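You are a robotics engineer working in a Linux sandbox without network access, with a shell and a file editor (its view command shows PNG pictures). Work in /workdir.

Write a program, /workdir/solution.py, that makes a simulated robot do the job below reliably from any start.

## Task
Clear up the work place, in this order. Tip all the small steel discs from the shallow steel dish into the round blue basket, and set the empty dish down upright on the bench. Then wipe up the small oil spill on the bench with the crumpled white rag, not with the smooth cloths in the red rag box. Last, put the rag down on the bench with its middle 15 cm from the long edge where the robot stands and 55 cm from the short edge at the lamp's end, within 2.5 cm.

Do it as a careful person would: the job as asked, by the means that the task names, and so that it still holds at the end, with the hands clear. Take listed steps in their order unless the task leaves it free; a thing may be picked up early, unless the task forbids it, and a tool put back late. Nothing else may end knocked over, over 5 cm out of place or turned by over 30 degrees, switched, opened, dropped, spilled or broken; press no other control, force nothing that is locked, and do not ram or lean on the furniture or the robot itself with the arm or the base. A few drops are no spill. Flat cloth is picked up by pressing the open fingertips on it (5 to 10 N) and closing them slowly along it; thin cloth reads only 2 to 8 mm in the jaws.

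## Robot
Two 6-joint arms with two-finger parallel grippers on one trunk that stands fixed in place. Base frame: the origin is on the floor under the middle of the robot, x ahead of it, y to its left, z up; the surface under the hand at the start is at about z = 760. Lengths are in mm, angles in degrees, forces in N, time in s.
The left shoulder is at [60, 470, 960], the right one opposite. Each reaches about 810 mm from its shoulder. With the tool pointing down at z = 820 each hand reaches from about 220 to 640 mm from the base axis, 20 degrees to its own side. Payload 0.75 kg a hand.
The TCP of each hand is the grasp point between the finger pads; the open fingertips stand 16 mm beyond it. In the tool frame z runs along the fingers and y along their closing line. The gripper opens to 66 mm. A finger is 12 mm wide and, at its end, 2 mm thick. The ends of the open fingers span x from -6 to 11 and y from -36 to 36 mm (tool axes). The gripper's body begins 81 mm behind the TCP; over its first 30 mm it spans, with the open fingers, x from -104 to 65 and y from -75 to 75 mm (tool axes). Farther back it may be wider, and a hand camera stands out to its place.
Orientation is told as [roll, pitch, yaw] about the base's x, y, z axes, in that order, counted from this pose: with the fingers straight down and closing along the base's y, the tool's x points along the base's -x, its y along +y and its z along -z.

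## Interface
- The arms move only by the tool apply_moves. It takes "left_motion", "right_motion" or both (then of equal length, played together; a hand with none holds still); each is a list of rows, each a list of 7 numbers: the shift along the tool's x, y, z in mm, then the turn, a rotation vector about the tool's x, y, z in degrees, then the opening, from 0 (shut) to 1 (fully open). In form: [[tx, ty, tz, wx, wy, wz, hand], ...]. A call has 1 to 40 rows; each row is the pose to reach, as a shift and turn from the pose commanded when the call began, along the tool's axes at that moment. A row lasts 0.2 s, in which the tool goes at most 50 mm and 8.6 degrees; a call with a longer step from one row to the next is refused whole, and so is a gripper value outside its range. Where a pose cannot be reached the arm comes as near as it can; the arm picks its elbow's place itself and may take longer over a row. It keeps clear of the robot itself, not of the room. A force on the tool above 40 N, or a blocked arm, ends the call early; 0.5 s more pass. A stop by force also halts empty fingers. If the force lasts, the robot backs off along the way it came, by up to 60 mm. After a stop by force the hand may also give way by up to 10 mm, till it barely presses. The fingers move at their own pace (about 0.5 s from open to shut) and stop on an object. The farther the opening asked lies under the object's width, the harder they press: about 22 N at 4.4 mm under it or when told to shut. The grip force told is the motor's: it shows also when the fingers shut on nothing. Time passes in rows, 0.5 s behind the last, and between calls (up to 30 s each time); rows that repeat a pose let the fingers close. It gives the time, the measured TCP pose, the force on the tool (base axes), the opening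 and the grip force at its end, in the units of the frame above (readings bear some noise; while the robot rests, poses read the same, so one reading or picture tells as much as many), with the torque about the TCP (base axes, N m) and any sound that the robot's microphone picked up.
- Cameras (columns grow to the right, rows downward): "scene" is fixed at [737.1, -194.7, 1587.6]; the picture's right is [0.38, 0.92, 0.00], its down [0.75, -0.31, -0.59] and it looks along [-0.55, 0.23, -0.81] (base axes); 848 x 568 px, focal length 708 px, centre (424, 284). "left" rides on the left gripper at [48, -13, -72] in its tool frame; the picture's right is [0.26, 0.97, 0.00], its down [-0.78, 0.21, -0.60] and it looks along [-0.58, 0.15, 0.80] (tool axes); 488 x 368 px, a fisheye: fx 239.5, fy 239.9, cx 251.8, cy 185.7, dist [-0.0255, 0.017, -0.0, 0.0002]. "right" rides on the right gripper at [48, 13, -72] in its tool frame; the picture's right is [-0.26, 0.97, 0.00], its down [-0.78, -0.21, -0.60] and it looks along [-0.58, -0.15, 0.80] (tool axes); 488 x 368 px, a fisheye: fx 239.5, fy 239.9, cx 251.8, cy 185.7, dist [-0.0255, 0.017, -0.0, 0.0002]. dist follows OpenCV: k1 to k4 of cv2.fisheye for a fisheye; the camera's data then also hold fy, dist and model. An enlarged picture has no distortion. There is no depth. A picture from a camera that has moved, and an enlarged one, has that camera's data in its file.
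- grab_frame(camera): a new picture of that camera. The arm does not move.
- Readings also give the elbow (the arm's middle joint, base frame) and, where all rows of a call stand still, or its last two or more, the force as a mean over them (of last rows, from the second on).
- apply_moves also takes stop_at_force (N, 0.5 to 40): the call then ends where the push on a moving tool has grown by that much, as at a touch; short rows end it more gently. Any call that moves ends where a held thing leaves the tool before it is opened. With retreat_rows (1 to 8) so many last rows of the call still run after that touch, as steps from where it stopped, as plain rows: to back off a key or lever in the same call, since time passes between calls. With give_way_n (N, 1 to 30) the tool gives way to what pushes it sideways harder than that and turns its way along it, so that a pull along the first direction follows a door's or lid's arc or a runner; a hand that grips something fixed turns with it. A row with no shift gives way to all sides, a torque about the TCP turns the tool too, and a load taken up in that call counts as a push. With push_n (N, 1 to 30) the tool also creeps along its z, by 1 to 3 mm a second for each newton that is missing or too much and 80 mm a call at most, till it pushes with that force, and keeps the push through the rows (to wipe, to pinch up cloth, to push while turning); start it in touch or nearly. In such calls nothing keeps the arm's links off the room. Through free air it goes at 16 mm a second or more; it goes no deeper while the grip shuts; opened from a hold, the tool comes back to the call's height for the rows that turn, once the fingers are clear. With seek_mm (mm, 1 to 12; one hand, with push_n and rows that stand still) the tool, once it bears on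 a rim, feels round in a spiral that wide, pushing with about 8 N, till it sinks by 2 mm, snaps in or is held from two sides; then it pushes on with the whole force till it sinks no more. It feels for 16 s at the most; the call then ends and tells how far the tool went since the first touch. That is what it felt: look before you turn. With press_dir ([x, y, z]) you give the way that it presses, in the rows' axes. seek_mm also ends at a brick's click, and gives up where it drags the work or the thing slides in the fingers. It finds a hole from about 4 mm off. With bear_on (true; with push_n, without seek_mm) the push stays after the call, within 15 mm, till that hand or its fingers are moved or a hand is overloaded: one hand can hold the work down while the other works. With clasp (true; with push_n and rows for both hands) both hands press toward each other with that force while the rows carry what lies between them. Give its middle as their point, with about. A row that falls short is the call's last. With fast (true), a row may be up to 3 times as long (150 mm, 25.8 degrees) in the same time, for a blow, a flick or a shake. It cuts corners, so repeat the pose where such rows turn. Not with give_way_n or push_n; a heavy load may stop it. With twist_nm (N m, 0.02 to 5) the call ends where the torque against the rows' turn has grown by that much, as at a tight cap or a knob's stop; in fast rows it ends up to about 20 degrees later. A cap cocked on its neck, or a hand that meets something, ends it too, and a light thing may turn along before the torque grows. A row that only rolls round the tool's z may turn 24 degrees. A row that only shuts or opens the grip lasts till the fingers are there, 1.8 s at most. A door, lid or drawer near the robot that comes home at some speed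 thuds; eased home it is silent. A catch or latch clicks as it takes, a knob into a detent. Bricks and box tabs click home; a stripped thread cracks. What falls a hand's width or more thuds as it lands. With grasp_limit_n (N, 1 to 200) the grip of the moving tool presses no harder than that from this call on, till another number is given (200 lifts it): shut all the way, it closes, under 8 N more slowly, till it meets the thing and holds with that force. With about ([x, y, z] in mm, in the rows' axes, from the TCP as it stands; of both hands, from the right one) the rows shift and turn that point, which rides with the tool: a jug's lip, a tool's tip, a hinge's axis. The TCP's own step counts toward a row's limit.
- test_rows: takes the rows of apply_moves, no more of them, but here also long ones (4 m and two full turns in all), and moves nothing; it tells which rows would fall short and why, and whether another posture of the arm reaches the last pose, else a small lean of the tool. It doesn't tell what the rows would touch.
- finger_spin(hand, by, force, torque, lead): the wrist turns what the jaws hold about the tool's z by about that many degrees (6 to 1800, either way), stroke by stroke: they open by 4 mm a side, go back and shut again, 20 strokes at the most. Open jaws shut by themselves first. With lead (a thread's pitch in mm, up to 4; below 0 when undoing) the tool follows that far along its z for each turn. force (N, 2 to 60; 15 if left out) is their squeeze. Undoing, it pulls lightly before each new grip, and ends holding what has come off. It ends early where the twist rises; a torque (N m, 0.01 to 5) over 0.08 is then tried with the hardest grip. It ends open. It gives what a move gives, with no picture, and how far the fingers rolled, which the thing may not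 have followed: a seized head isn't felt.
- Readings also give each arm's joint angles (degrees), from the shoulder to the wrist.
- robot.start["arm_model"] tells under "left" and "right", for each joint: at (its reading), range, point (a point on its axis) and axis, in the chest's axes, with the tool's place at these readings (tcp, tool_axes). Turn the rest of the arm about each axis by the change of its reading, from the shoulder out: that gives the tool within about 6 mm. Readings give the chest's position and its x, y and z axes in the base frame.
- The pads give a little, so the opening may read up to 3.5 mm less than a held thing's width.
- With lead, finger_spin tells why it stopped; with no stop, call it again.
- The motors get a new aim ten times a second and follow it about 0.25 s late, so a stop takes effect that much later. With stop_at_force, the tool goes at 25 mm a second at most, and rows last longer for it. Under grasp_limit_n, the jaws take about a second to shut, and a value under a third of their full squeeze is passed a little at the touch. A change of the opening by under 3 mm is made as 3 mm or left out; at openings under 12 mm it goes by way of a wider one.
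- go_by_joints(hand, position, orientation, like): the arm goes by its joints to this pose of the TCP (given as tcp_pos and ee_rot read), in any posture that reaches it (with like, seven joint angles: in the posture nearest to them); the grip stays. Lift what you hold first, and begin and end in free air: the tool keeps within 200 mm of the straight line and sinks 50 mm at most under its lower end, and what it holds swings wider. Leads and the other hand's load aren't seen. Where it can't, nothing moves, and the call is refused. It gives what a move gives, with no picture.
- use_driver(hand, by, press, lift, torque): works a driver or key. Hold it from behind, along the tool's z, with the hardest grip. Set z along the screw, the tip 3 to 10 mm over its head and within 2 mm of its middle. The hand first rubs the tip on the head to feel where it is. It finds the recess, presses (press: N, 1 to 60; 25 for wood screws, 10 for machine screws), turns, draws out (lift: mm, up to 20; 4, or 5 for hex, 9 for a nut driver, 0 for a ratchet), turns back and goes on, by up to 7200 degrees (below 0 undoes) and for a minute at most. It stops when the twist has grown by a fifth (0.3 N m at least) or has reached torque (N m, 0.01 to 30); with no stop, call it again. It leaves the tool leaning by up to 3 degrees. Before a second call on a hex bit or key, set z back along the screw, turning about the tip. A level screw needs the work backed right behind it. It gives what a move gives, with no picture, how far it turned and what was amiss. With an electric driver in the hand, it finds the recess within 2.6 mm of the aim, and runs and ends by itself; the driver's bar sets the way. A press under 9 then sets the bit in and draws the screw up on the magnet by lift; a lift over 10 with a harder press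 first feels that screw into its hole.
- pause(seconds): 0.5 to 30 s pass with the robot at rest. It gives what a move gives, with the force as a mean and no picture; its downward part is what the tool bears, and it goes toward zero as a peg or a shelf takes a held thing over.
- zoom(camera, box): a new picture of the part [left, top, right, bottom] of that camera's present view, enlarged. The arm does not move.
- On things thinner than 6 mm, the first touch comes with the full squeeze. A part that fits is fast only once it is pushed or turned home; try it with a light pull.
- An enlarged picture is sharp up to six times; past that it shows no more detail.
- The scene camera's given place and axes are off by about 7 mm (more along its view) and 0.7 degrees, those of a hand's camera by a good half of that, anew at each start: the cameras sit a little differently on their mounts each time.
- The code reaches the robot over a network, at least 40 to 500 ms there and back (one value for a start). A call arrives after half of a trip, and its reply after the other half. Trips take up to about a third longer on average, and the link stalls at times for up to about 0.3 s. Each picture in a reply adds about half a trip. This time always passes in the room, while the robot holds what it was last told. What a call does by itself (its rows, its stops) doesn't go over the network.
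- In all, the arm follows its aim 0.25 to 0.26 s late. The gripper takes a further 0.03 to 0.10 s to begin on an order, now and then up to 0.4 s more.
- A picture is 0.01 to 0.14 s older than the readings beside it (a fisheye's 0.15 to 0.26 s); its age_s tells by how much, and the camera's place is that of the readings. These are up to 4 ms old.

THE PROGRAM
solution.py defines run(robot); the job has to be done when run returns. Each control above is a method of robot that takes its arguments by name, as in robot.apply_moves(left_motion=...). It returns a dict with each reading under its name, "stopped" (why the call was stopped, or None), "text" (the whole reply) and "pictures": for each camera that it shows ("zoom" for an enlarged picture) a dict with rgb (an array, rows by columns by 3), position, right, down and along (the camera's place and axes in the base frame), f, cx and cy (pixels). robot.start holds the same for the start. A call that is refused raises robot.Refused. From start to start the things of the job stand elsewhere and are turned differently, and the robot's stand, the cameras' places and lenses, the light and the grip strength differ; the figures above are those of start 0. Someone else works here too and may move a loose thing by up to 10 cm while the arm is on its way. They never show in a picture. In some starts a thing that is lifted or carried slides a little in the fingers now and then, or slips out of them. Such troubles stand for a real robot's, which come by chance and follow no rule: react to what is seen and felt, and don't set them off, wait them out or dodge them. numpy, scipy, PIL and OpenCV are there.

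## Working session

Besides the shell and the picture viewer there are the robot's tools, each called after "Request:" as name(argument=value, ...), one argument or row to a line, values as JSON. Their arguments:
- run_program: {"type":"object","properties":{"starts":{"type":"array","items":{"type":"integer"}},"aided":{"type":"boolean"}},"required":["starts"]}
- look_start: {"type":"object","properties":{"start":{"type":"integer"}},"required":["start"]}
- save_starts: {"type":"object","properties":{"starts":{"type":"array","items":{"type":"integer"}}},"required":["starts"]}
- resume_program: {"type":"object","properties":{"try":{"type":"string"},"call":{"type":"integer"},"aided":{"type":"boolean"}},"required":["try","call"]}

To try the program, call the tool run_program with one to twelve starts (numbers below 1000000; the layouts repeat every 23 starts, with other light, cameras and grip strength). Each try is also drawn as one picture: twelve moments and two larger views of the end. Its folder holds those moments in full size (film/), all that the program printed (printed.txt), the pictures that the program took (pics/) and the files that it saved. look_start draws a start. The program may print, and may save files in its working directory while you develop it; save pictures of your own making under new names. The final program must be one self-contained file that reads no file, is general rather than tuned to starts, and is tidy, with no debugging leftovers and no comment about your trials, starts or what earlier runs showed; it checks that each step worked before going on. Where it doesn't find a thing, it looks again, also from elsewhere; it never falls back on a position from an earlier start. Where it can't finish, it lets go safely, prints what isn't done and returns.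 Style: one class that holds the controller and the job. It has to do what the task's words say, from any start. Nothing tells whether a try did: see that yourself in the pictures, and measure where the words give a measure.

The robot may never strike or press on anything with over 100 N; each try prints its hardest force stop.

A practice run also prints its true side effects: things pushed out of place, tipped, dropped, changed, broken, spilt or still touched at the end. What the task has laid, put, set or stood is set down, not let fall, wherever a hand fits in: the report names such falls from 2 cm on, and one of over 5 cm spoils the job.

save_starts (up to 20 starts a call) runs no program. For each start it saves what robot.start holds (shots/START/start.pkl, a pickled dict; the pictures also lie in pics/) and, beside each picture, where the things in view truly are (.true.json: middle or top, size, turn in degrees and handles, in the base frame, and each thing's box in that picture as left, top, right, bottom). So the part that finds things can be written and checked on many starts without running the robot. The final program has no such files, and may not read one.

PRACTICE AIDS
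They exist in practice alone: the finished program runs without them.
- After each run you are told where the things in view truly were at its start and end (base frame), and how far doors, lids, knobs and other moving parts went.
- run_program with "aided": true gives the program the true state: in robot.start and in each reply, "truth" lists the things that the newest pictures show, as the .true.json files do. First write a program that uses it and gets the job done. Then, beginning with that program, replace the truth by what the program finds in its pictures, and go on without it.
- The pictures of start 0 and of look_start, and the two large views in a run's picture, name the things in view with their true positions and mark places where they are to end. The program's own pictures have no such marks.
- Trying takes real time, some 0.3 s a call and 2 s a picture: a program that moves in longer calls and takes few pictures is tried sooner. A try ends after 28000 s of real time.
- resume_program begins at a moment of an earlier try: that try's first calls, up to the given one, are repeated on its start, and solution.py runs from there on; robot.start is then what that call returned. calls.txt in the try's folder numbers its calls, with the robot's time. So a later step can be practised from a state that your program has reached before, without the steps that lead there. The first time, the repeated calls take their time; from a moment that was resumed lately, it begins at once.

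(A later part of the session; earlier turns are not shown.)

Request:
run_program(
  starts=[2300,2301,2302,2303,2304,2305,2306,2307,2308,2309,2310,2311],
)

```text
start 2300: the program ran to its end; ended at 308 s after 126 calls; force stops 0; side effects: none; picture: runs/022_start2300/film.png
truly, at the start (base frame, mm): steel sample dish middle [278.0, 94.0, 772.0], turned 168.0 degrees; blue basket middle [445.0, 40.0, 793.0], turned -90.0 degrees; sample disc middle [266.0, 96.0, 765.0], turned -95.0 degrees; sample disc middle [282.0, 82.0, 765.0], turned -95.0 degrees; sample disc middle [286.0, 103.0, 765.0], turned -130.0 degrees; sample disc middle [246.0, 101.0, 765.0], turned -157.0 degrees; sample disc middle [253.0, 73.0, 765.0], turned 175.0 degrees; sample disc middle [279.0, 61.0, 765.0], turned -146.0 degrees; sample disc middle [304.0, 74.0, 765.0], turned -143.0 degrees; sample disc middle [310.0, 102.0, 765.0], turned 174.0 degrees; sample disc middle [292.0, 124.0, 765.0], turned 174.0 degrees; sample disc middle [263.0, 123.0, 765.0], turned -72.0 degrees; white rag middle [313.0, -197.0, 768.0], its own corners [[227.0, -219.0, 760.0], [348.0, -282.0, 760.0], [387.0, -169.0, 764.0], [282.0, -105.0, 760.0]], 76% lying open; dimmer dial middle [557.0, 136.0, 797.0], turned to 0.0 degrees (shut 0.0, open 270.0); passed disc middle [450.0, -310.0, 770.0], turned -61.0 degrees; passed disc middle [475.0, -305.0, 771.0], turned -63.0 degrees
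truly, at the end (base frame, mm): steel sample dish middle [421.0, 436.0, 772.0], turned 163.0 degrees; blue basket middle [445.0, 40.0, 793.0], turned -90.0 degrees; sample disc middle [485.0, 47.0, 768.0], turned -65.0 degrees; sample disc middle [456.0, 66.0, 765.0], turned -78.0 degrees; sample disc middle [481.0, 62.0, 769.0], turned 120.0 degrees; sample disc middle [469.0, 55.0, 770.0], turned 144.0 degrees; sample disc middle [463.0, 29.0, 766.0], turned 61.0 degrees; sample disc middle [440.0, 42.0, 766.0], turned -2.0 degrees; sample disc middle [437.0, 50.0, 765.0], turned -1.0 degrees; sample disc middle [455.0, 60.0, 766.0], turned 110.0 degrees; sample disc middle [463.0, 62.0, 768.0], turned 68.0 degrees; sample disc middle [470.0, 35.0, 765.0], turned 111.0 degrees; white rag middle [338.0, 283.0, 771.0], its own corners [[385.0, 234.0, 761.0], [370.0, 297.0, 760.0], [327.0, 307.0, 763.0], [303.0, 262.0, 760.0]], 36% lying open; steel disc middle [316.0, -377.0, 764.0], turned -13.0 degrees; steel disc middle [336.0, -377.0, 764.0], turned 27.0 degrees; steel disc middle [320.0, -369.0, 761.0], turned -67.0 degrees
truly, parts that move: dimmer dial turns from 0 (shut) to 270 (open) degrees: 0 at the start, 0 to 0 on the way, 0 at the end

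start 2301: the program ran to its end; ended at 232 s after 122 calls; force stops 0; side effects: none; picture: runs/022_start2301/film.png
truly, at the start (base frame, mm): steel sample dish middle [273.0, 178.0, 772.0], turned -14.0 degrees; blue basket middle [445.0, 40.0, 793.0], turned -90.0 degrees; sample disc middle [285.0, 175.0, 765.0], turned 83.0 degrees; sample disc middle [270.0, 190.0, 765.0], turned 83.0 degrees; sample disc middle [265.0, 169.0, 765.0], turned 48.0 degrees; sample disc middle [305.0, 170.0, 765.0], turned 20.0 degrees; sample disc middle [299.0, 198.0, 765.0], turned -7.0 degrees; sample disc middle [274.0, 211.0, 765.0], turned 32.0 degrees; sample disc middle [248.0, 199.0, 765.0], turned 35.0 degrees; sample disc middle [241.0, 171.0, 765.0], turned -8.0 degrees; sample disc middle [258.0, 149.0, 765.0], turned -8.0 degrees; sample disc middle [287.0, 148.0, 765.0], turned 106.0 degrees; white rag middle [313.0, -197.0, 768.0], its own corners [[227.0, -219.0, 760.0], [349.0, -282.0, 760.0], [387.0, -168.0, 764.0], [282.0, -105.0, 760.0]], 76% lying open; dimmer dial middle [557.0, 136.0, 797.0], turned to 0.0 degrees (shut 0.0, open 270.0); lamp dimmer middle [582.0, 244.0, 794.0], turned -4.0 degrees; passed disc middle [451.0, -310.0, 770.0], turned -61.0 degrees
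truly, at the end (base frame, mm): steel sample dish middle [415.0, 440.0, 772.0], turned -23.0 degrees; blue basket middle [445.0, 40.0, 793.0], turned -90.0 degrees; sample disc middle [465.0, 71.0, 768.0], turned 75.0 degrees; sample disc middle [448.0, 59.0, 767.0], turned 167.0 degrees; sample disc middle [468.0, 55.0, 765.0], turned 86.0 degrees; sample disc middle [438.0, 63.0, 767.0], turned 145.0 degrees; sample disc middle [451.0, 76.0, 767.0], turned -79.0 degrees; sample disc middle [458.0, 72.0, 767.0], turned -160.0 degrees; sample disc middle [477.0, 54.0, 766.0], turned -178.0 degrees; sample disc middle [450.0, 44.0, 768.0], turned -137.0 degrees; sample disc middle [465.0, 34.0, 765.0], turned 65.0 degrees; sample disc middle [455.0, 36.0, 766.0], turned -151.0 degrees; white rag middle [355.0, 288.0, 767.0], its own corners [[318.0, 230.0, 760.0], [390.0, 261.0, 760.0], [380.0, 311.0, 762.0], [326.0, 301.0, 767.0]], 32% lying open; steel disc middle [317.0, -377.0, 764.0], turned -13.0 degrees; steel disc middle [320.0, -369.0, 761.0], turned -67.0 degrees; steel disc middle [336.0, -377.0, 764.0], turned 27.0 degrees
truly, parts that move: dimmer dial turns from 0 (shut) to 270 (open) degrees: 0 at the start, 0 to 0 on the way, 0 at the end

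start 2302: the program ran to its end; ended at 274 s after 130 calls; force stops 0; side effects: none; picture: runs/022_start2302/film.png
truly, at the start (base frame, mm): steel sample dish middle [268.0, 134.0, 772.0], turned 108.0 degrees; blue basket middle [445.0, 40.0, 793.0], turned -90.0 degrees; sample disc middle [264.0, 146.0, 765.0], turned -155.0 degrees; sample disc middle [260.0, 125.0, 765.0], turned -155.0 degrees; sample disc middle [280.0, 131.0, 765.0], turned 170.0 degrees; sample disc middle [258.0, 165.0, 765.0], turned 142.0 degrees; sample disc middle [237.0, 145.0, 765.0], turned 115.0 degrees; sample disc middle [240.0, 117.0, 765.0], turned 154.0 degrees; sample disc middle [264.0, 102.0, 765.0], turned 157.0 degrees; sample disc middle [291.0, 110.0, 765.0], turned 114.0 degrees; sample disc middle [300.0, 137.0, 765.0], turned 114.0 degrees; sample disc middle [286.0, 161.0, 765.0], turned -132.0 degrees; white rag middle [313.0, -197.0, 768.0], its own corners [[227.0, -219.0, 760.0], [348.0, -282.0, 760.0], [387.0, -169.0, 764.0], [282.0, -105.0, 760.0]], 76% lying open; dimmer dial middle [557.0, 136.0, 797.0], turned to 0.0 degrees (shut 0.0, open 270.0); passed disc middle [450.0, -310.0, 770.0], turned -61.0 degrees; passed disc middle [429.0, -329.0, 769.0], turned 62.0 degrees
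truly, at the end (base frame, mm): steel sample dish middle [419.0, 433.0, 772.0], turned 100.0 degrees; blue basket middle [445.0, 40.0, 793.0], turned -90.0 degrees; sample disc middle [468.0, 74.0, 768.0], turned -39.0 degrees; sample disc middle [478.0, 59.0, 767.0], turned 7.0 degrees; sample disc middle [457.0, 55.0, 765.0], turned -36.0 degrees; sample disc middle [458.0, 59.0, 767.0], turned -34.0 degrees; sample disc middle [479.0, 40.0, 765.0], turned -30.0 degrees; sample disc middle [470.0, 22.0, 765.0], turned -100.0 degrees; sample disc middle [454.0, 41.0, 766.0], turned -65.0 degrees; sample disc middle [438.0, 59.0, 767.0], turned -163.0 degrees; sample disc middle [428.0, 59.0, 765.0], turned -163.0 degrees; sample disc middle [428.0, 72.0, 767.0], turned -169.0 degrees; white rag middle [346.0, 277.0, 769.0], its own corners [[329.0, 236.0, 760.0], [396.0, 237.0, 763.0], [353.0, 293.0, 760.0], [321.0, 283.0, 760.0]], 33% lying open; steel disc middle [316.0, -377.0, 764.0], turned -13.0 degrees; steel disc middle [320.0, -369.0, 761.0], turned -67.0 degrees; steel disc middle [336.0, -377.0, 764.0], turned 27.0 degrees
truly, parts that move: dimmer dial turns from 0 (shut) to 270 (open) degrees: 0 at the start, 0 to 0 on the way, 0 at the end

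start 2303: the program ran to its end; ended at 283 s after 122 calls; force stops 0; side effects: none; picture: runs/022_start2303/film.png
truly, at the start (base frame, mm): steel sample dish middle [261.0, 132.0, 772.0], turned 130.0 degrees; blue basket middle [445.0, 40.0, 793.0], turned -90.0 degrees; sample disc middle [253.0, 141.0, 765.0], turned -133.0 degrees; sample disc middle [257.0, 120.0, 765.0], turned -133.0 degrees; sample disc middle [273.0, 134.0, 765.0], turned -168.0 degrees; sample disc middle [240.0, 157.0, 765.0], turned 165.0 degrees; sample disc middle [228.0, 131.0, 765.0], turned 137.0 degrees; sample disc middle [242.0, 106.0, 765.0], turned 176.0 degrees; sample disc middle [269.0, 100.0, 765.0], turned 180.0 degrees; sample disc middle [291.0, 119.0, 765.0], turned 136.0 degrees; sample disc middle [290.0, 147.0, 765.0], turned 136.0 degrees; sample disc middle [267.0, 164.0, 765.0], turned -110.0 degrees; green bench top top [635.0, -650.0, 760.0], turned -90.0 degrees; white rag middle [313.0, -197.0, 768.0], its own corners [[227.0, -219.0, 760.0], [348.0, -282.0, 760.0], [387.0, -169.0, 764.0], [282.0, -105.0, 760.0]], 76% lying open; dimmer dial middle [557.0, 136.0, 797.0], turned to 0.0 degrees (shut 0.0, open 270.0); lamp dimmer middle [582.0, 244.0, 794.0], turned -5.0 degrees
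truly, at the end (base frame, mm): steel sample dish middle [425.0, 432.0, 772.0], turned 126.0 degrees; blue basket middle [445.0, 40.0, 793.0], turned -90.0 degrees; sample disc middle [476.0, 49.0, 766.0], turned 107.0 degrees; sample disc middle [458.0, 57.0, 765.0], turned -84.0 degrees; sample disc middle [442.0, 74.0, 765.0], turned -82.0 degrees; sample disc middle [465.0, 29.0, 766.0], turned -25.0 degrees; sample disc middle [443.0, 45.0, 766.0], turned -90.0 degrees; sample disc middle [435.0, 53.0, 766.0], turned -59.0 degrees; sample disc middle [425.0, 63.0, 765.0], turned 124.0 degrees; sample disc middle [447.0, 70.0, 766.0], turned -111.0 degrees; sample disc middle [472.0, 62.0, 767.0], turned -171.0 degrees; white rag middle [349.0, 274.0, 767.0], its own corners [[342.0, 233.0, 760.0], [375.0, 227.0, 760.0], [373.0, 306.0, 770.0], [316.0, 298.0, 765.0]], 33% lying open; steel disc middle [316.0, -377.0, 764.0], turned -13.0 degrees; steel disc middle [336.0, -377.0, 764.0], turned 27.0 degrees; steel disc middle [320.0, -369.0, 761.0], turned -67.0 degrees; steel disc middle [313.0, -390.0, 763.0], turned -11.0 degrees
truly, parts that move: dimmer dial turns from 0 (shut) to 270 (open) degrees: 0 at the start, 0 to 0 on the way, 0 at the end

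start 2304: the program ran to its end; ended at 244 s after 122 calls; force stops 0; side effects: none; picture: runs/022_start2304/film.png
truly, at the start (base frame, mm): steel sample dish middle [308.0, 223.0, 772.0], turned 52.0 degrees; blue basket middle [445.0, 40.0, 793.0], turned -90.0 degrees; sample disc middle [315.0, 233.0, 765.0], turned 149.0 degrees; sample disc middle [296.0, 225.0, 765.0], turned 149.0 degrees; sample disc middle [313.0, 212.0, 765.0], turned 114.0 degrees; sample disc middle [328.0, 249.0, 765.0], turned 86.0 degrees; sample disc middle [300.0, 255.0, 765.0], turned 59.0 degrees; sample disc middle [278.0, 237.0, 765.0], turned 98.0 degrees; sample disc middle [279.0, 209.0, 765.0], turned 101.0 degrees; sample disc middle [301.0, 191.0, 765.0], turned 58.0 degrees; sample disc middle [329.0, 198.0, 765.0], turned 58.0 degrees; sample disc middle [341.0, 223.0, 765.0], turned 172.0 degrees; green bench top top [635.0, -650.0, 760.0], turned -90.0 degrees; white rag middle [313.0, -197.0, 768.0], its own corners [[227.0, -219.0, 760.0], [349.0, -282.0, 760.0], [387.0, -168.0, 764.0], [282.0, -105.0, 760.0]], 76% lying open; dimmer dial middle [557.0, 136.0, 797.0], turned to 0.0 degrees (shut 0.0, open 270.0); lamp dimmer middle [582.0, 244.0, 794.0], turned -4.0 degrees
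truly, at the end (base frame, mm): steel sample dish middle [416.0, 439.0, 772.0], turned 45.0 degrees; blue basket middle [445.0, 40.0, 793.0], turned -90.0 degrees; sample disc middle [468.0, 82.0, 772.0], turned -15.0 degrees; sample disc middle [476.0, 56.0, 767.0], turned -134.0 degrees; sample disc middle [466.0, 61.0, 765.0], turned 34.0 degrees; sample disc middle [443.0, 55.0, 766.0], turned -139.0 degrees; sample disc middle [459.0, 9.0, 765.0], turned -155.0 degrees; sample disc middle [477.0, 36.0, 765.0], turned -140.0 degrees; sample disc middle [472.0, 24.0, 766.0], turned -112.0 degrees; sample disc middle [467.0, 64.0, 766.0], turned 123.0 degrees; sample disc middle [444.0, 65.0, 765.0], turned 147.0 degrees; sample disc middle [460.0, 82.0, 771.0], turned -47.0 degrees; green bench top top [635.0, -650.0, 760.0], turned -90.0 degrees; white rag middle [341.0, 266.0, 768.0], its own corners [[372.0, 228.0, 762.0], [387.0, 230.0, 760.0], [346.0, 295.0, 763.0], [303.0, 275.0, 760.0]], 30% lying open; steel disc middle [316.0, -377.0, 764.0], turned -13.0 degrees; steel disc middle [336.0, -377.0, 764.0], turned 27.0 degrees
truly, parts that move: dimmer dial turns from 0 (shut) to 270 (open) degrees: 0 at the start, 0 to 0 on the way, 0 at the end

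start 2305: the program ran to its end; ended at 295 s after 123 calls; force stops 0; side effects: none; picture: runs/022_start2305/film.png
truly, at the start (base frame, mm): steel sample dish middle [319.0, 213.0, 772.0], turned 59.0 degrees; blue basket middle [445.0, 40.0, 793.0], turned -90.0 degrees; sample disc middle [325.0, 223.0, 765.0], turned 155.0 degrees; sample disc middle [307.0, 213.0, 765.0], turned 156.0 degrees; sample disc middle [325.0, 202.0, 765.0], turned 121.0 degrees; sample disc middle [336.0, 241.0, 765.0], turned 93.0 degrees; sample disc middle [308.0, 244.0, 765.0], turned 65.0 degrees; sample disc middle [288.0, 223.0, 765.0], turned 105.0 degrees; sample disc middle [292.0, 195.0, 765.0], turned 108.0 degrees; sample disc middle [316.0, 181.0, 765.0], turned 64.0 degrees; sample disc middle [342.0, 190.0, 765.0], turned 65.0 degrees; sample disc middle [351.0, 217.0, 765.0], turned 179.0 degrees; green bench top top [635.0, -650.0, 760.0], turned -90.0 degrees; white rag middle [313.0, -197.0, 768.0], its own corners [[227.0, -219.0, 760.0], [348.0, -282.0, 760.0], [387.0, -169.0, 764.0], [282.0, -105.0, 760.0]], 76% lying open; dimmer dial middle [557.0, 136.0, 797.0], turned to 0.0 degrees (shut 0.0, open 270.0); lamp dimmer middle [582.0, 244.0, 794.0], turned -5.0 degrees
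truly, at the end (base frame, mm): steel sample dish middle [417.0, 433.0, 772.0], turned 57.0 degrees; blue basket middle [445.0, 40.0, 793.0], turned -90.0 degrees; sample disc middle [457.0, 74.0, 767.0], turned 7.0 degrees; sample disc middle [461.0, 50.0, 766.0], turned 60.0 degrees; sample disc middle [452.0, 57.0, 766.0], turned -144.0 degrees; sample disc middle [432.0, 70.0, 767.0], turned -104.0 degrees; sample disc middle [436.0, 63.0, 765.0], turned 163.0 degrees; sample disc middle [477.0, 55.0, 766.0], turned 154.0 degrees; sample disc middle [462.0, 39.0, 767.0], turned -65.0 degrees; sample disc middle [449.0, 39.0, 767.0], turned -172.0 degrees; sample disc middle [441.0, 54.0, 767.0], turned 139.0 degrees; sample disc middle [428.0, 48.0, 767.0], turned -97.0 degrees; white rag middle [338.0, 271.0, 774.0], its own corners [[370.0, 232.0, 760.0], [358.0, 278.0, 760.0], [313.0, 305.0, 760.0], [318.0, 275.0, 767.0]], 20% lying open; steel disc middle [316.0, -377.0, 764.0], turned -13.0 degrees; steel disc middle [320.0, -369.0, 761.0], turned -67.0 degrees; steel disc middle [336.0, -377.0, 764.0], turned 27.0 degrees
truly, parts that move: dimmer dial turns from 0 (shut) to 270 (open) degrees: 0 at the start, 0 to 0 on the way, 0 at the end

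start 2306: the program ran to its end; ended at 232 s after 124 calls; force stops 0; side effects: none; picture: runs/022_start2306/film.png
truly, at the start (base frame, mm): steel sample dish middle [364.0, 205.0, 772.0], turned -81.0 degrees; blue basket middle [445.0, 40.0, 793.0], turned -90.0 degrees; sample disc middle [366.0, 193.0, 765.0], turned 16.0 degrees; sample disc middle [374.0, 213.0, 765.0], turned 16.0 degrees; sample disc middle [353.0, 209.0, 765.0], turned -19.0 degrees; sample disc middle [369.0, 173.0, 765.0], turned -47.0 degrees; sample disc middle [392.0, 189.0, 765.0], turned -74.0 degrees; sample disc middle [394.0, 217.0, 765.0], turned -35.0 degrees; sample disc middle [373.0, 236.0, 765.0], turned -32.0 degrees; sample disc middle [345.0, 232.0, 765.0], turned -75.0 degrees; sample disc middle [332.0, 207.0, 765.0], turned -75.0 degrees; sample disc middle [342.0, 181.0, 765.0], turned 39.0 degrees; white rag middle [313.0, -197.0, 768.0], its own corners [[227.0, -219.0, 760.0], [348.0, -282.0, 760.0], [387.0, -169.0, 764.0], [282.0, -105.0, 760.0]], 76% lying open; dimmer dial middle [557.0, 136.0, 797.0], turned to 0.0 degrees (shut 0.0, open 270.0); lamp dimmer middle [582.0, 244.0, 794.0], turned -5.0 degrees; passed disc middle [450.0, -310.0, 770.0], turned -61.0 degrees
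truly, at the end (base frame, mm): steel sample dish middle [420.0, 433.0, 772.0], turned -75.0 degrees; blue basket middle [445.0, 40.0, 793.0], turned -90.0 degrees; sample disc middle [467.0, 65.0, 765.0], turned 161.0 degrees; sample disc middle [445.0, 69.0, 765.0], turned 140.0 degrees; sample disc middle [474.0, 59.0, 766.0], turned 19.0 degrees; sample disc middle [460.0, 31.0, 767.0], turned 27.0 degrees; sample disc middle [453.0, 70.0, 766.0], turned 63.0 degrees; sample disc middle [426.0, 74.0, 767.0], turned -26.0 degrees; sample disc middle [444.0, 47.0, 774.0], turned 0.0 degrees; sample disc middle [463.0, 62.0, 768.0], turned 81.0 degrees; sample disc middle [474.0, 31.0, 766.0], turned -83.0 degrees; sample disc middle [470.0, 15.0, 765.0], turned 167.0 degrees; white rag middle [337.0, 273.0, 768.0], its own corners [[315.0, 229.0, 765.0], [387.0, 241.0, 772.0], [345.0, 310.0, 767.0], [316.0, 299.0, 760.0]], 34% lying open; steel disc middle [316.0, -377.0, 764.0], turned -13.0 degrees; steel disc middle [320.0, -369.0, 761.0], turned -67.0 degrees; steel disc middle [336.0, -377.0, 764.0], turned 27.0 degrees
truly, parts that move: dimmer dial turns from 0 (shut) to 270 (open) degrees: 0 at the start, 0 to 0 on the way, 0 at the end; lamp head turns from 0 (shut) to 45 (open) degrees: -0 at the start, -0 to -0 on the way, -0 at the end

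start 2307: the program ran to its end; ended at 320 s after 137 calls; force stops 0; side effects: none; picture: runs/022_start2307/film.png
truly, at the start (base frame, mm): steel sample dish middle [265.0, 200.0, 772.0], turned 116.0 degrees; blue basket middle [445.0, 40.0, 793.0], turned -90.0 degrees; sample disc middle [260.0, 211.0, 765.0], turned -147.0 degrees; sample disc middle [258.0, 190.0, 765.0], turned -147.0 degrees; sample disc middle [277.0, 199.0, 765.0], turned 178.0 degrees; sample disc middle [250.0, 229.0, 765.0], turned 151.0 degrees; sample disc middle [233.0, 207.0, 765.0], turned 123.0 degrees; sample disc middle [240.0, 179.0, 765.0], turned 162.0 degrees; sample disc middle [265.0, 167.0, 765.0], turned 165.0 degrees; sample disc middle [291.0, 180.0, 765.0], turned 122.0 degrees; sample disc middle [297.0, 208.0, 765.0], turned 122.0 degrees; sample disc middle [279.0, 230.0, 765.0], turned -124.0 degrees; white rag middle [313.0, -197.0, 768.0], its own corners [[227.0, -219.0, 760.0], [349.0, -282.0, 760.0], [387.0, -168.0, 764.0], [282.0, -105.0, 760.0]], 76% lying open; dimmer dial middle [557.0, 136.0, 797.0], turned to 0.0 degrees (shut 0.0, open 270.0); lamp dimmer middle [582.0, 244.0, 794.0], turned -4.0 degrees; small red box middle [594.0, -72.0, 798.0], turned -98.0 degrees
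truly, at the end (base frame, mm): steel sample dish middle [418.0, 437.0, 772.0], turned 111.0 degrees; blue basket middle [445.0, 40.0, 793.0], turned -90.0 degrees; sample disc middle [458.0, 61.0, 767.0], turned -34.0 degrees; sample disc middle [460.0, 54.0, 765.0], turned -58.0 degrees; sample disc middle [457.0, 78.0, 768.0], turned -63.0 degrees; sample disc middle [473.0, 39.0, 766.0], turned -109.0 degrees; sample disc middle [491.0, 35.0, 771.0], turned -109.0 degrees; sample disc middle [474.0, 33.0, 767.0], turned -106.0 degrees; sample disc middle [452.0, 42.0, 767.0], turned 1.0 degrees; sample disc middle [422.0, 64.0, 765.0], turned 64.0 degrees; sample disc middle [441.0, 57.0, 766.0], turned 137.0 degrees; sample disc middle [444.0, 71.0, 769.0], turned 35.0 degrees; white rag middle [346.0, 269.0, 772.0], its own corners [[366.0, 244.0, 760.0], [391.0, 256.0, 760.0], [324.0, 300.0, 761.0], [312.0, 282.0, 761.0]], 22% lying open; steel disc middle [316.0, -377.0, 764.0], turned -13.0 degrees; steel disc middle [336.0, -377.0, 764.0], turned 27.0 degrees; steel disc middle [320.0, -369.0, 761.0], turned -67.0 degrees
truly, parts that move: dimmer dial turns from 0 (shut) to 270 (open) degrees: 0 at the start, 0 to 0 on the way, 0 at the end

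start 2308: the program ran to its end; ended at 238 s after 122 calls; force stops 0; side effects: none; picture: runs/022_start2308/film.png
truly, at the start (base frame, mm): steel sample dish middle [286.0, 165.0, 772.0], turned 83.0 degrees; blue basket middle [445.0, 40.0, 793.0], turned -90.0 degrees; sample disc middle [287.0, 177.0, 765.0], turned 180.0 degrees; sample disc middle [275.0, 160.0, 765.0], turned -180.0 degrees; sample disc middle [296.0, 158.0, 765.0], turned 145.0 degrees; sample disc middle [290.0, 197.0, 765.0], turned 117.0 degrees; sample disc middle [263.0, 188.0, 765.0], turned 90.0 degrees; sample disc middle [254.0, 162.0, 765.0], turned 129.0 degrees; sample disc middle [268.0, 137.0, 765.0], turned 132.0 degrees; sample disc middle [297.0, 134.0, 765.0], turned 89.0 degrees; sample disc middle [317.0, 154.0, 765.0], turned 89.0 degrees; sample disc middle [314.0, 182.0, 765.0], turned -157.0 degrees; white rag middle [313.0, -197.0, 768.0], its own corners [[227.0, -219.0, 760.0], [348.0, -282.0, 760.0], [387.0, -169.0, 764.0], [282.0, -105.0, 760.0]], 76% lying open; dimmer dial middle [557.0, 136.0, 797.0], turned to 0.0 degrees (shut 0.0, open 270.0); lamp dimmer middle [582.0, 244.0, 794.0], turned -5.0 degrees; small red box middle [594.0, -72.0, 798.0], turned -98.0 degrees
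truly, at the end (base frame, mm): steel sample dish middle [418.0, 431.0, 772.0], turned 75.0 degrees; blue basket middle [445.0, 40.0, 793.0], turned -90.0 degrees; sample disc middle [460.0, 70.0, 766.0], turned 13.0 degrees; sample disc middle [485.0, 43.0, 768.0], turned -79.0 degrees; sample disc middle [468.0, 67.0, 765.0], turned 21.0 degrees; sample disc middle [469.0, 49.0, 768.0], turned 51.0 degrees; sample disc middle [449.0, 62.0, 767.0], turned 136.0 degrees; sample disc middle [482.0, 34.0, 768.0], turned -119.0 degrees; sample disc middle [466.0, 47.0, 766.0], turned -55.0 degrees; sample disc middle [433.0, 50.0, 765.0], turned -82.0 degrees; sample disc middle [431.0, 71.0, 765.0], turned 101.0 degrees; sample disc middle [446.0, 83.0, 769.0], turned -96.0 degrees; white rag middle [348.0, 260.0, 770.0], its own corners [[386.0, 227.0, 764.0], [374.0, 262.0, 766.0], [366.0, 290.0, 768.0], [309.0, 266.0, 766.0]], 28% lying open; steel disc middle [316.0, -377.0, 764.0], turned -13.0 degrees; steel disc middle [336.0, -377.0, 764.0], turned 27.0 degrees; steel disc middle [320.0, -369.0, 761.0], turned -67.0 degrees
truly, parts that move: dimmer dial turns from 0 (shut) to 270 (open) degrees: 0 at the start, 0 to 0 on the way, 0 at the end

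start 2309: the program ran to its end; ended at 290 s after 123 calls; force stops 0; side effects: none; picture: runs/022_start2309/film.png
truly, at the start (base frame, mm): steel sample dish middle [374.0, 263.0, 772.0], turned -146.0 degrees; blue basket middle [495.0, 90.0, 793.0], turned -90.0 degrees; sample disc middle [364.0, 256.0, 765.0], turned -50.0 degrees; sample disc middle [385.0, 257.0, 765.0], turned -49.0 degrees; sample disc middle [373.0, 275.0, 765.0], turned -84.0 degrees; sample disc middle [347.0, 245.0, 765.0], turned -112.0 degrees; sample disc middle [371.0, 230.0, 765.0], turned -140.0 degrees; sample disc middle [398.0, 240.0, 765.0], turned -100.0 degrees; sample disc middle [406.0, 267.0, 765.0], turned -97.0 degrees; sample disc middle [391.0, 291.0, 765.0], turned -141.0 degrees; sample disc middle [362.0, 293.0, 765.0], turned -140.0 degrees; sample disc middle [343.0, 273.0, 765.0], turned -26.0 degrees; green bench top top [685.0, -600.0, 760.0], turned -90.0 degrees; white rag middle [363.0, -147.0, 768.0], its own corners [[277.0, -169.0, 760.0], [398.0, -232.0, 760.0], [437.0, -119.0, 764.0], [332.0, -55.0, 760.0]], 76% lying open; dimmer dial middle [607.0, 186.0, 797.0], turned to 0.0 degrees (shut 0.0, open 270.0); steel disc middle [370.0, -319.0, 761.0], turned -67.0 degrees
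truly, at the end (base frame, mm): steel sample dish middle [463.0, 480.0, 772.0], turned -147.0 degrees; blue basket middle [495.0, 90.0, 793.0], turned -90.0 degrees; sample disc middle [514.0, 95.0, 766.0], turned 62.0 degrees; sample disc middle [521.0, 115.0, 765.0], turned -65.0 degrees; sample disc middle [511.0, 127.0, 769.0], turned -69.0 degrees; sample disc middle [505.0, 121.0, 770.0], turned 59.0 degrees; sample disc middle [520.0, 87.0, 765.0], turned -100.0 degrees; sample disc middle [498.0, 82.0, 765.0], turned 16.0 degrees; sample disc middle [494.0, 121.0, 768.0], turned 62.0 degrees; sample disc middle [475.0, 129.0, 770.0], turned 122.0 degrees; sample disc middle [489.0, 128.0, 768.0], turned 93.0 degrees; sample disc middle [479.0, 111.0, 765.0], turned -19.0 degrees; green bench top top [685.0, -600.0, 760.0], turned -90.0 degrees; white rag middle [394.0, 330.0, 767.0], its own corners [[380.0, 272.0, 760.0], [419.0, 309.0, 764.0], [402.0, 353.0, 760.0], [376.0, 358.0, 760.0]], 33% lying open; steel disc middle [345.0, -351.0, 763.0], turned -57.0 degrees; steel disc middle [343.0, -365.0, 761.0], turned -53.0 degrees
truly, parts that move: dimmer dial turns from 0 (shut) to 270 (open) degrees: 0 at the start, 0 to 0 on the way, 0 at the end

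start 2310: the program ran to its end; ended at 243 s after 122 calls; force stops 0; side effects: none; picture: runs/022_start2310/film.png
truly, at the start (base frame, mm): steel sample dish middle [304.0, 212.0, 772.0], turned -176.0 degrees; blue basket middle [445.0, 40.0, 793.0], turned -90.0 degrees; sample disc middle [292.0, 211.0, 765.0], turned -79.0 degrees; sample disc middle [311.0, 202.0, 765.0], turned -79.0 degrees; sample disc middle [309.0, 223.0, 765.0], turned -114.0 degrees; sample disc middle [272.0, 209.0, 765.0], turned -141.0 degrees; sample disc middle [286.0, 185.0, 765.0], turned -169.0 degrees; sample disc middle [314.0, 181.0, 765.0], turned -130.0 degrees; sample disc middle [334.0, 200.0, 765.0], turned -127.0 degrees; sample disc middle [332.0, 228.0, 765.0], turned -170.0 degrees; sample disc middle [309.0, 244.0, 765.0], turned -170.0 degrees; sample disc middle [282.0, 236.0, 765.0], turned -56.0 degrees; green bench top top [635.0, -650.0, 760.0], turned -90.0 degrees; white rag middle [313.0, -197.0, 768.0], its own corners [[227.0, -219.0, 760.0], [348.0, -282.0, 760.0], [387.0, -169.0, 764.0], [282.0, -105.0, 760.0]], 76% lying open; dimmer dial middle [557.0, 136.0, 797.0], turned to 0.0 degrees (shut 0.0, open 270.0); lamp dimmer middle [582.0, 244.0, 794.0], turned -5.0 degrees
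truly, at the end (base frame, mm): steel sample dish middle [417.0, 442.0, 772.0], turned 159.0 degrees; blue basket middle [445.0, 40.0, 793.0], turned -90.0 degrees; sample disc middle [488.0, 48.0, 770.0], turned -145.0 degrees; sample disc middle [455.0, 68.0, 765.0], turned -92.0 degrees; sample disc middle [471.0, 76.0, 771.0], turned -129.0 degrees; sample disc middle [471.0, 39.0, 767.0], turned 73.0 degrees; sample disc middle [451.0, 53.0, 767.0], turned -34.0 degrees; sample disc middle [429.0, 64.0, 765.0], turned 151.0 degrees; sample disc middle [475.0, 63.0, 769.0], turned 143.0 degrees; sample disc middle [442.0, 74.0, 766.0], turned 154.0 degrees; green bench top top [635.0, -650.0, 760.0], turned -90.0 degrees; white rag middle [349.0, 279.0, 768.0], its own corners [[353.0, 249.0, 762.0], [384.0, 244.0, 760.0], [366.0, 282.0, 760.0], [318.0, 291.0, 763.0]], 31% lying open; steel disc middle [316.0, -377.0, 764.0], turned -13.0 degrees; steel disc middle [320.0, -369.0, 761.0], turned -67.0 degrees; steel disc middle [336.0, -377.0, 764.0], turned 27.0 degrees; steel disc middle [313.0, -390.0, 763.0], turned -11.0 degrees
truly, parts that move: dimmer dial turns from 0 (shut) to 270 (open) degrees: 0 at the start, 0 to 0 on the way, 0 at the end

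start 2311: the program ran to its end; ended at 265 s after 123 calls; force stops 0; side effects: none; picture: runs/022_start2311/film.png
truly, at the start (base frame, mm): steel sample dish middle [275.0, 154.0, 772.0], turned -166.0 degrees; blue basket middle [445.0, 40.0, 793.0], turned -90.0 degrees; sample disc middle [263.0, 151.0, 765.0], turned -69.0 degrees; sample disc middle [284.0, 145.0, 765.0], turned -69.0 degrees; sample disc middle [278.0, 166.0, 765.0], turned -104.0 degrees; sample disc middle [243.0, 146.0, 765.0], turned -131.0 degrees; sample disc middle [262.0, 124.0, 765.0], turned -159.0 degrees; sample disc middle [290.0, 125.0, 765.0], turned -119.0 degrees; sample disc middle [307.0, 148.0, 765.0], turned -116.0 degrees; sample disc middle [300.0, 175.0, 765.0], turned -160.0 degrees; sample disc middle [274.0, 187.0, 765.0], turned -160.0 degrees; sample disc middle [249.0, 174.0, 765.0], turned -46.0 degrees; white rag middle [313.0, -197.0, 768.0], its own corners [[227.0, -219.0, 760.0], [349.0, -282.0, 760.0], [387.0, -168.0, 764.0], [282.0, -105.0, 760.0]], 76% lying open; small red box middle [594.0, -72.0, 798.0], turned -98.0 degrees; dimmer dial middle [557.0, 136.0, 797.0], turned to 0.0 degrees (shut 0.0, open 270.0); large red box middle [599.0, -55.0, 795.0], turned -98.0 degrees
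truly, at the end (base frame, mm): steel sample dish middle [415.0, 435.0, 772.0], turned -177.0 degrees; blue basket middle [445.0, 40.0, 793.0], turned -90.0 degrees; sample disc middle [479.0, 44.0, 765.0], turned -125.0 degrees; sample disc middle [464.0, 65.0, 765.0], turned -84.0 degrees; sample disc middle [462.0, 68.0, 766.0], turned 111.0 degrees; sample disc middle [482.0, 26.0, 768.0], turned -141.0 degrees; sample disc middle [455.0, 28.0, 765.0], turned -44.0 degrees; sample disc middle [432.0, 31.0, 765.0], turned -99.0 degrees; sample disc middle [416.0, 59.0, 765.0], turned -133.0 degrees; sample disc middle [423.0, 66.0, 766.0], turned -45.0 degrees; sample disc middle [457.0, 72.0, 768.0], turned 136.0 degrees; sample disc middle [455.0, 42.0, 766.0], turned 70.0 degrees; white rag middle [348.0, 271.0, 769.0], its own corners [[362.0, 262.0, 760.0], [374.0, 227.0, 760.0], [384.0, 264.0, 760.0], [305.0, 284.0, 767.0]], 29% lying open; steel disc middle [316.0, -377.0, 764.0], turned -13.0 degrees; steel disc middle [320.0, -369.0, 761.0], turned -67.0 degrees; steel disc middle [336.0, -377.0, 764.0], turned 27.0 degrees
truly, parts that move: dimmer dial turns from 0 (shut) to 270 (open) degrees: 0 at the start, 0 to 0 on the way, 0 at the end
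```

```bash
cd /workdir; md5sum solution.py dev/core.py; wc solution.py; cat dev/ev2.py; ls runs/022 | head -30
```

```text
a27f82b70effbeba77614e68c0e05892  solution.py
a27f82b70effbeba77614e68c0e05892  dev/core.py
 1193  7089 61122 solution.py
"""Unaided runs: sheet of the last zoom of each run, enhanced, from the pics folder."""
import glob,sys,os,cv2,numpy as np
ims=[]
for d in sorted(glob.glob(f'/workdir/runs/{sys.argv[1]}_start*'),key=lambda p:int(p.split('start')[-1])):
    z=sorted(glob.glob(d+'/pics/*zoom*.png')); im=cv2.imread(z[-1]) if z else np.zeros((9,9,3),np.uint8)
    calls=open(d+'/calls.txt').read()
    print(os.path.basename(d),'zooms',len(z),'calls',calls.count('\n'))
    im=cv2.resize(im,(380,250),interpolation=cv2.INTER_AREA); cv2.putText(im,os.path.basename(d),(4,240),0,.55,(0,255,255),1); ims.append(im)
while len(ims)%4: ims.append(ims[0]*0)
cv2.imwrite('/workdir/dev/t.png',np.vstack([np.hstack(ims[i:i+4]) for i in range(0,len(ims),4)]))ls: cannot access 'runs/022': No such file or directory
```

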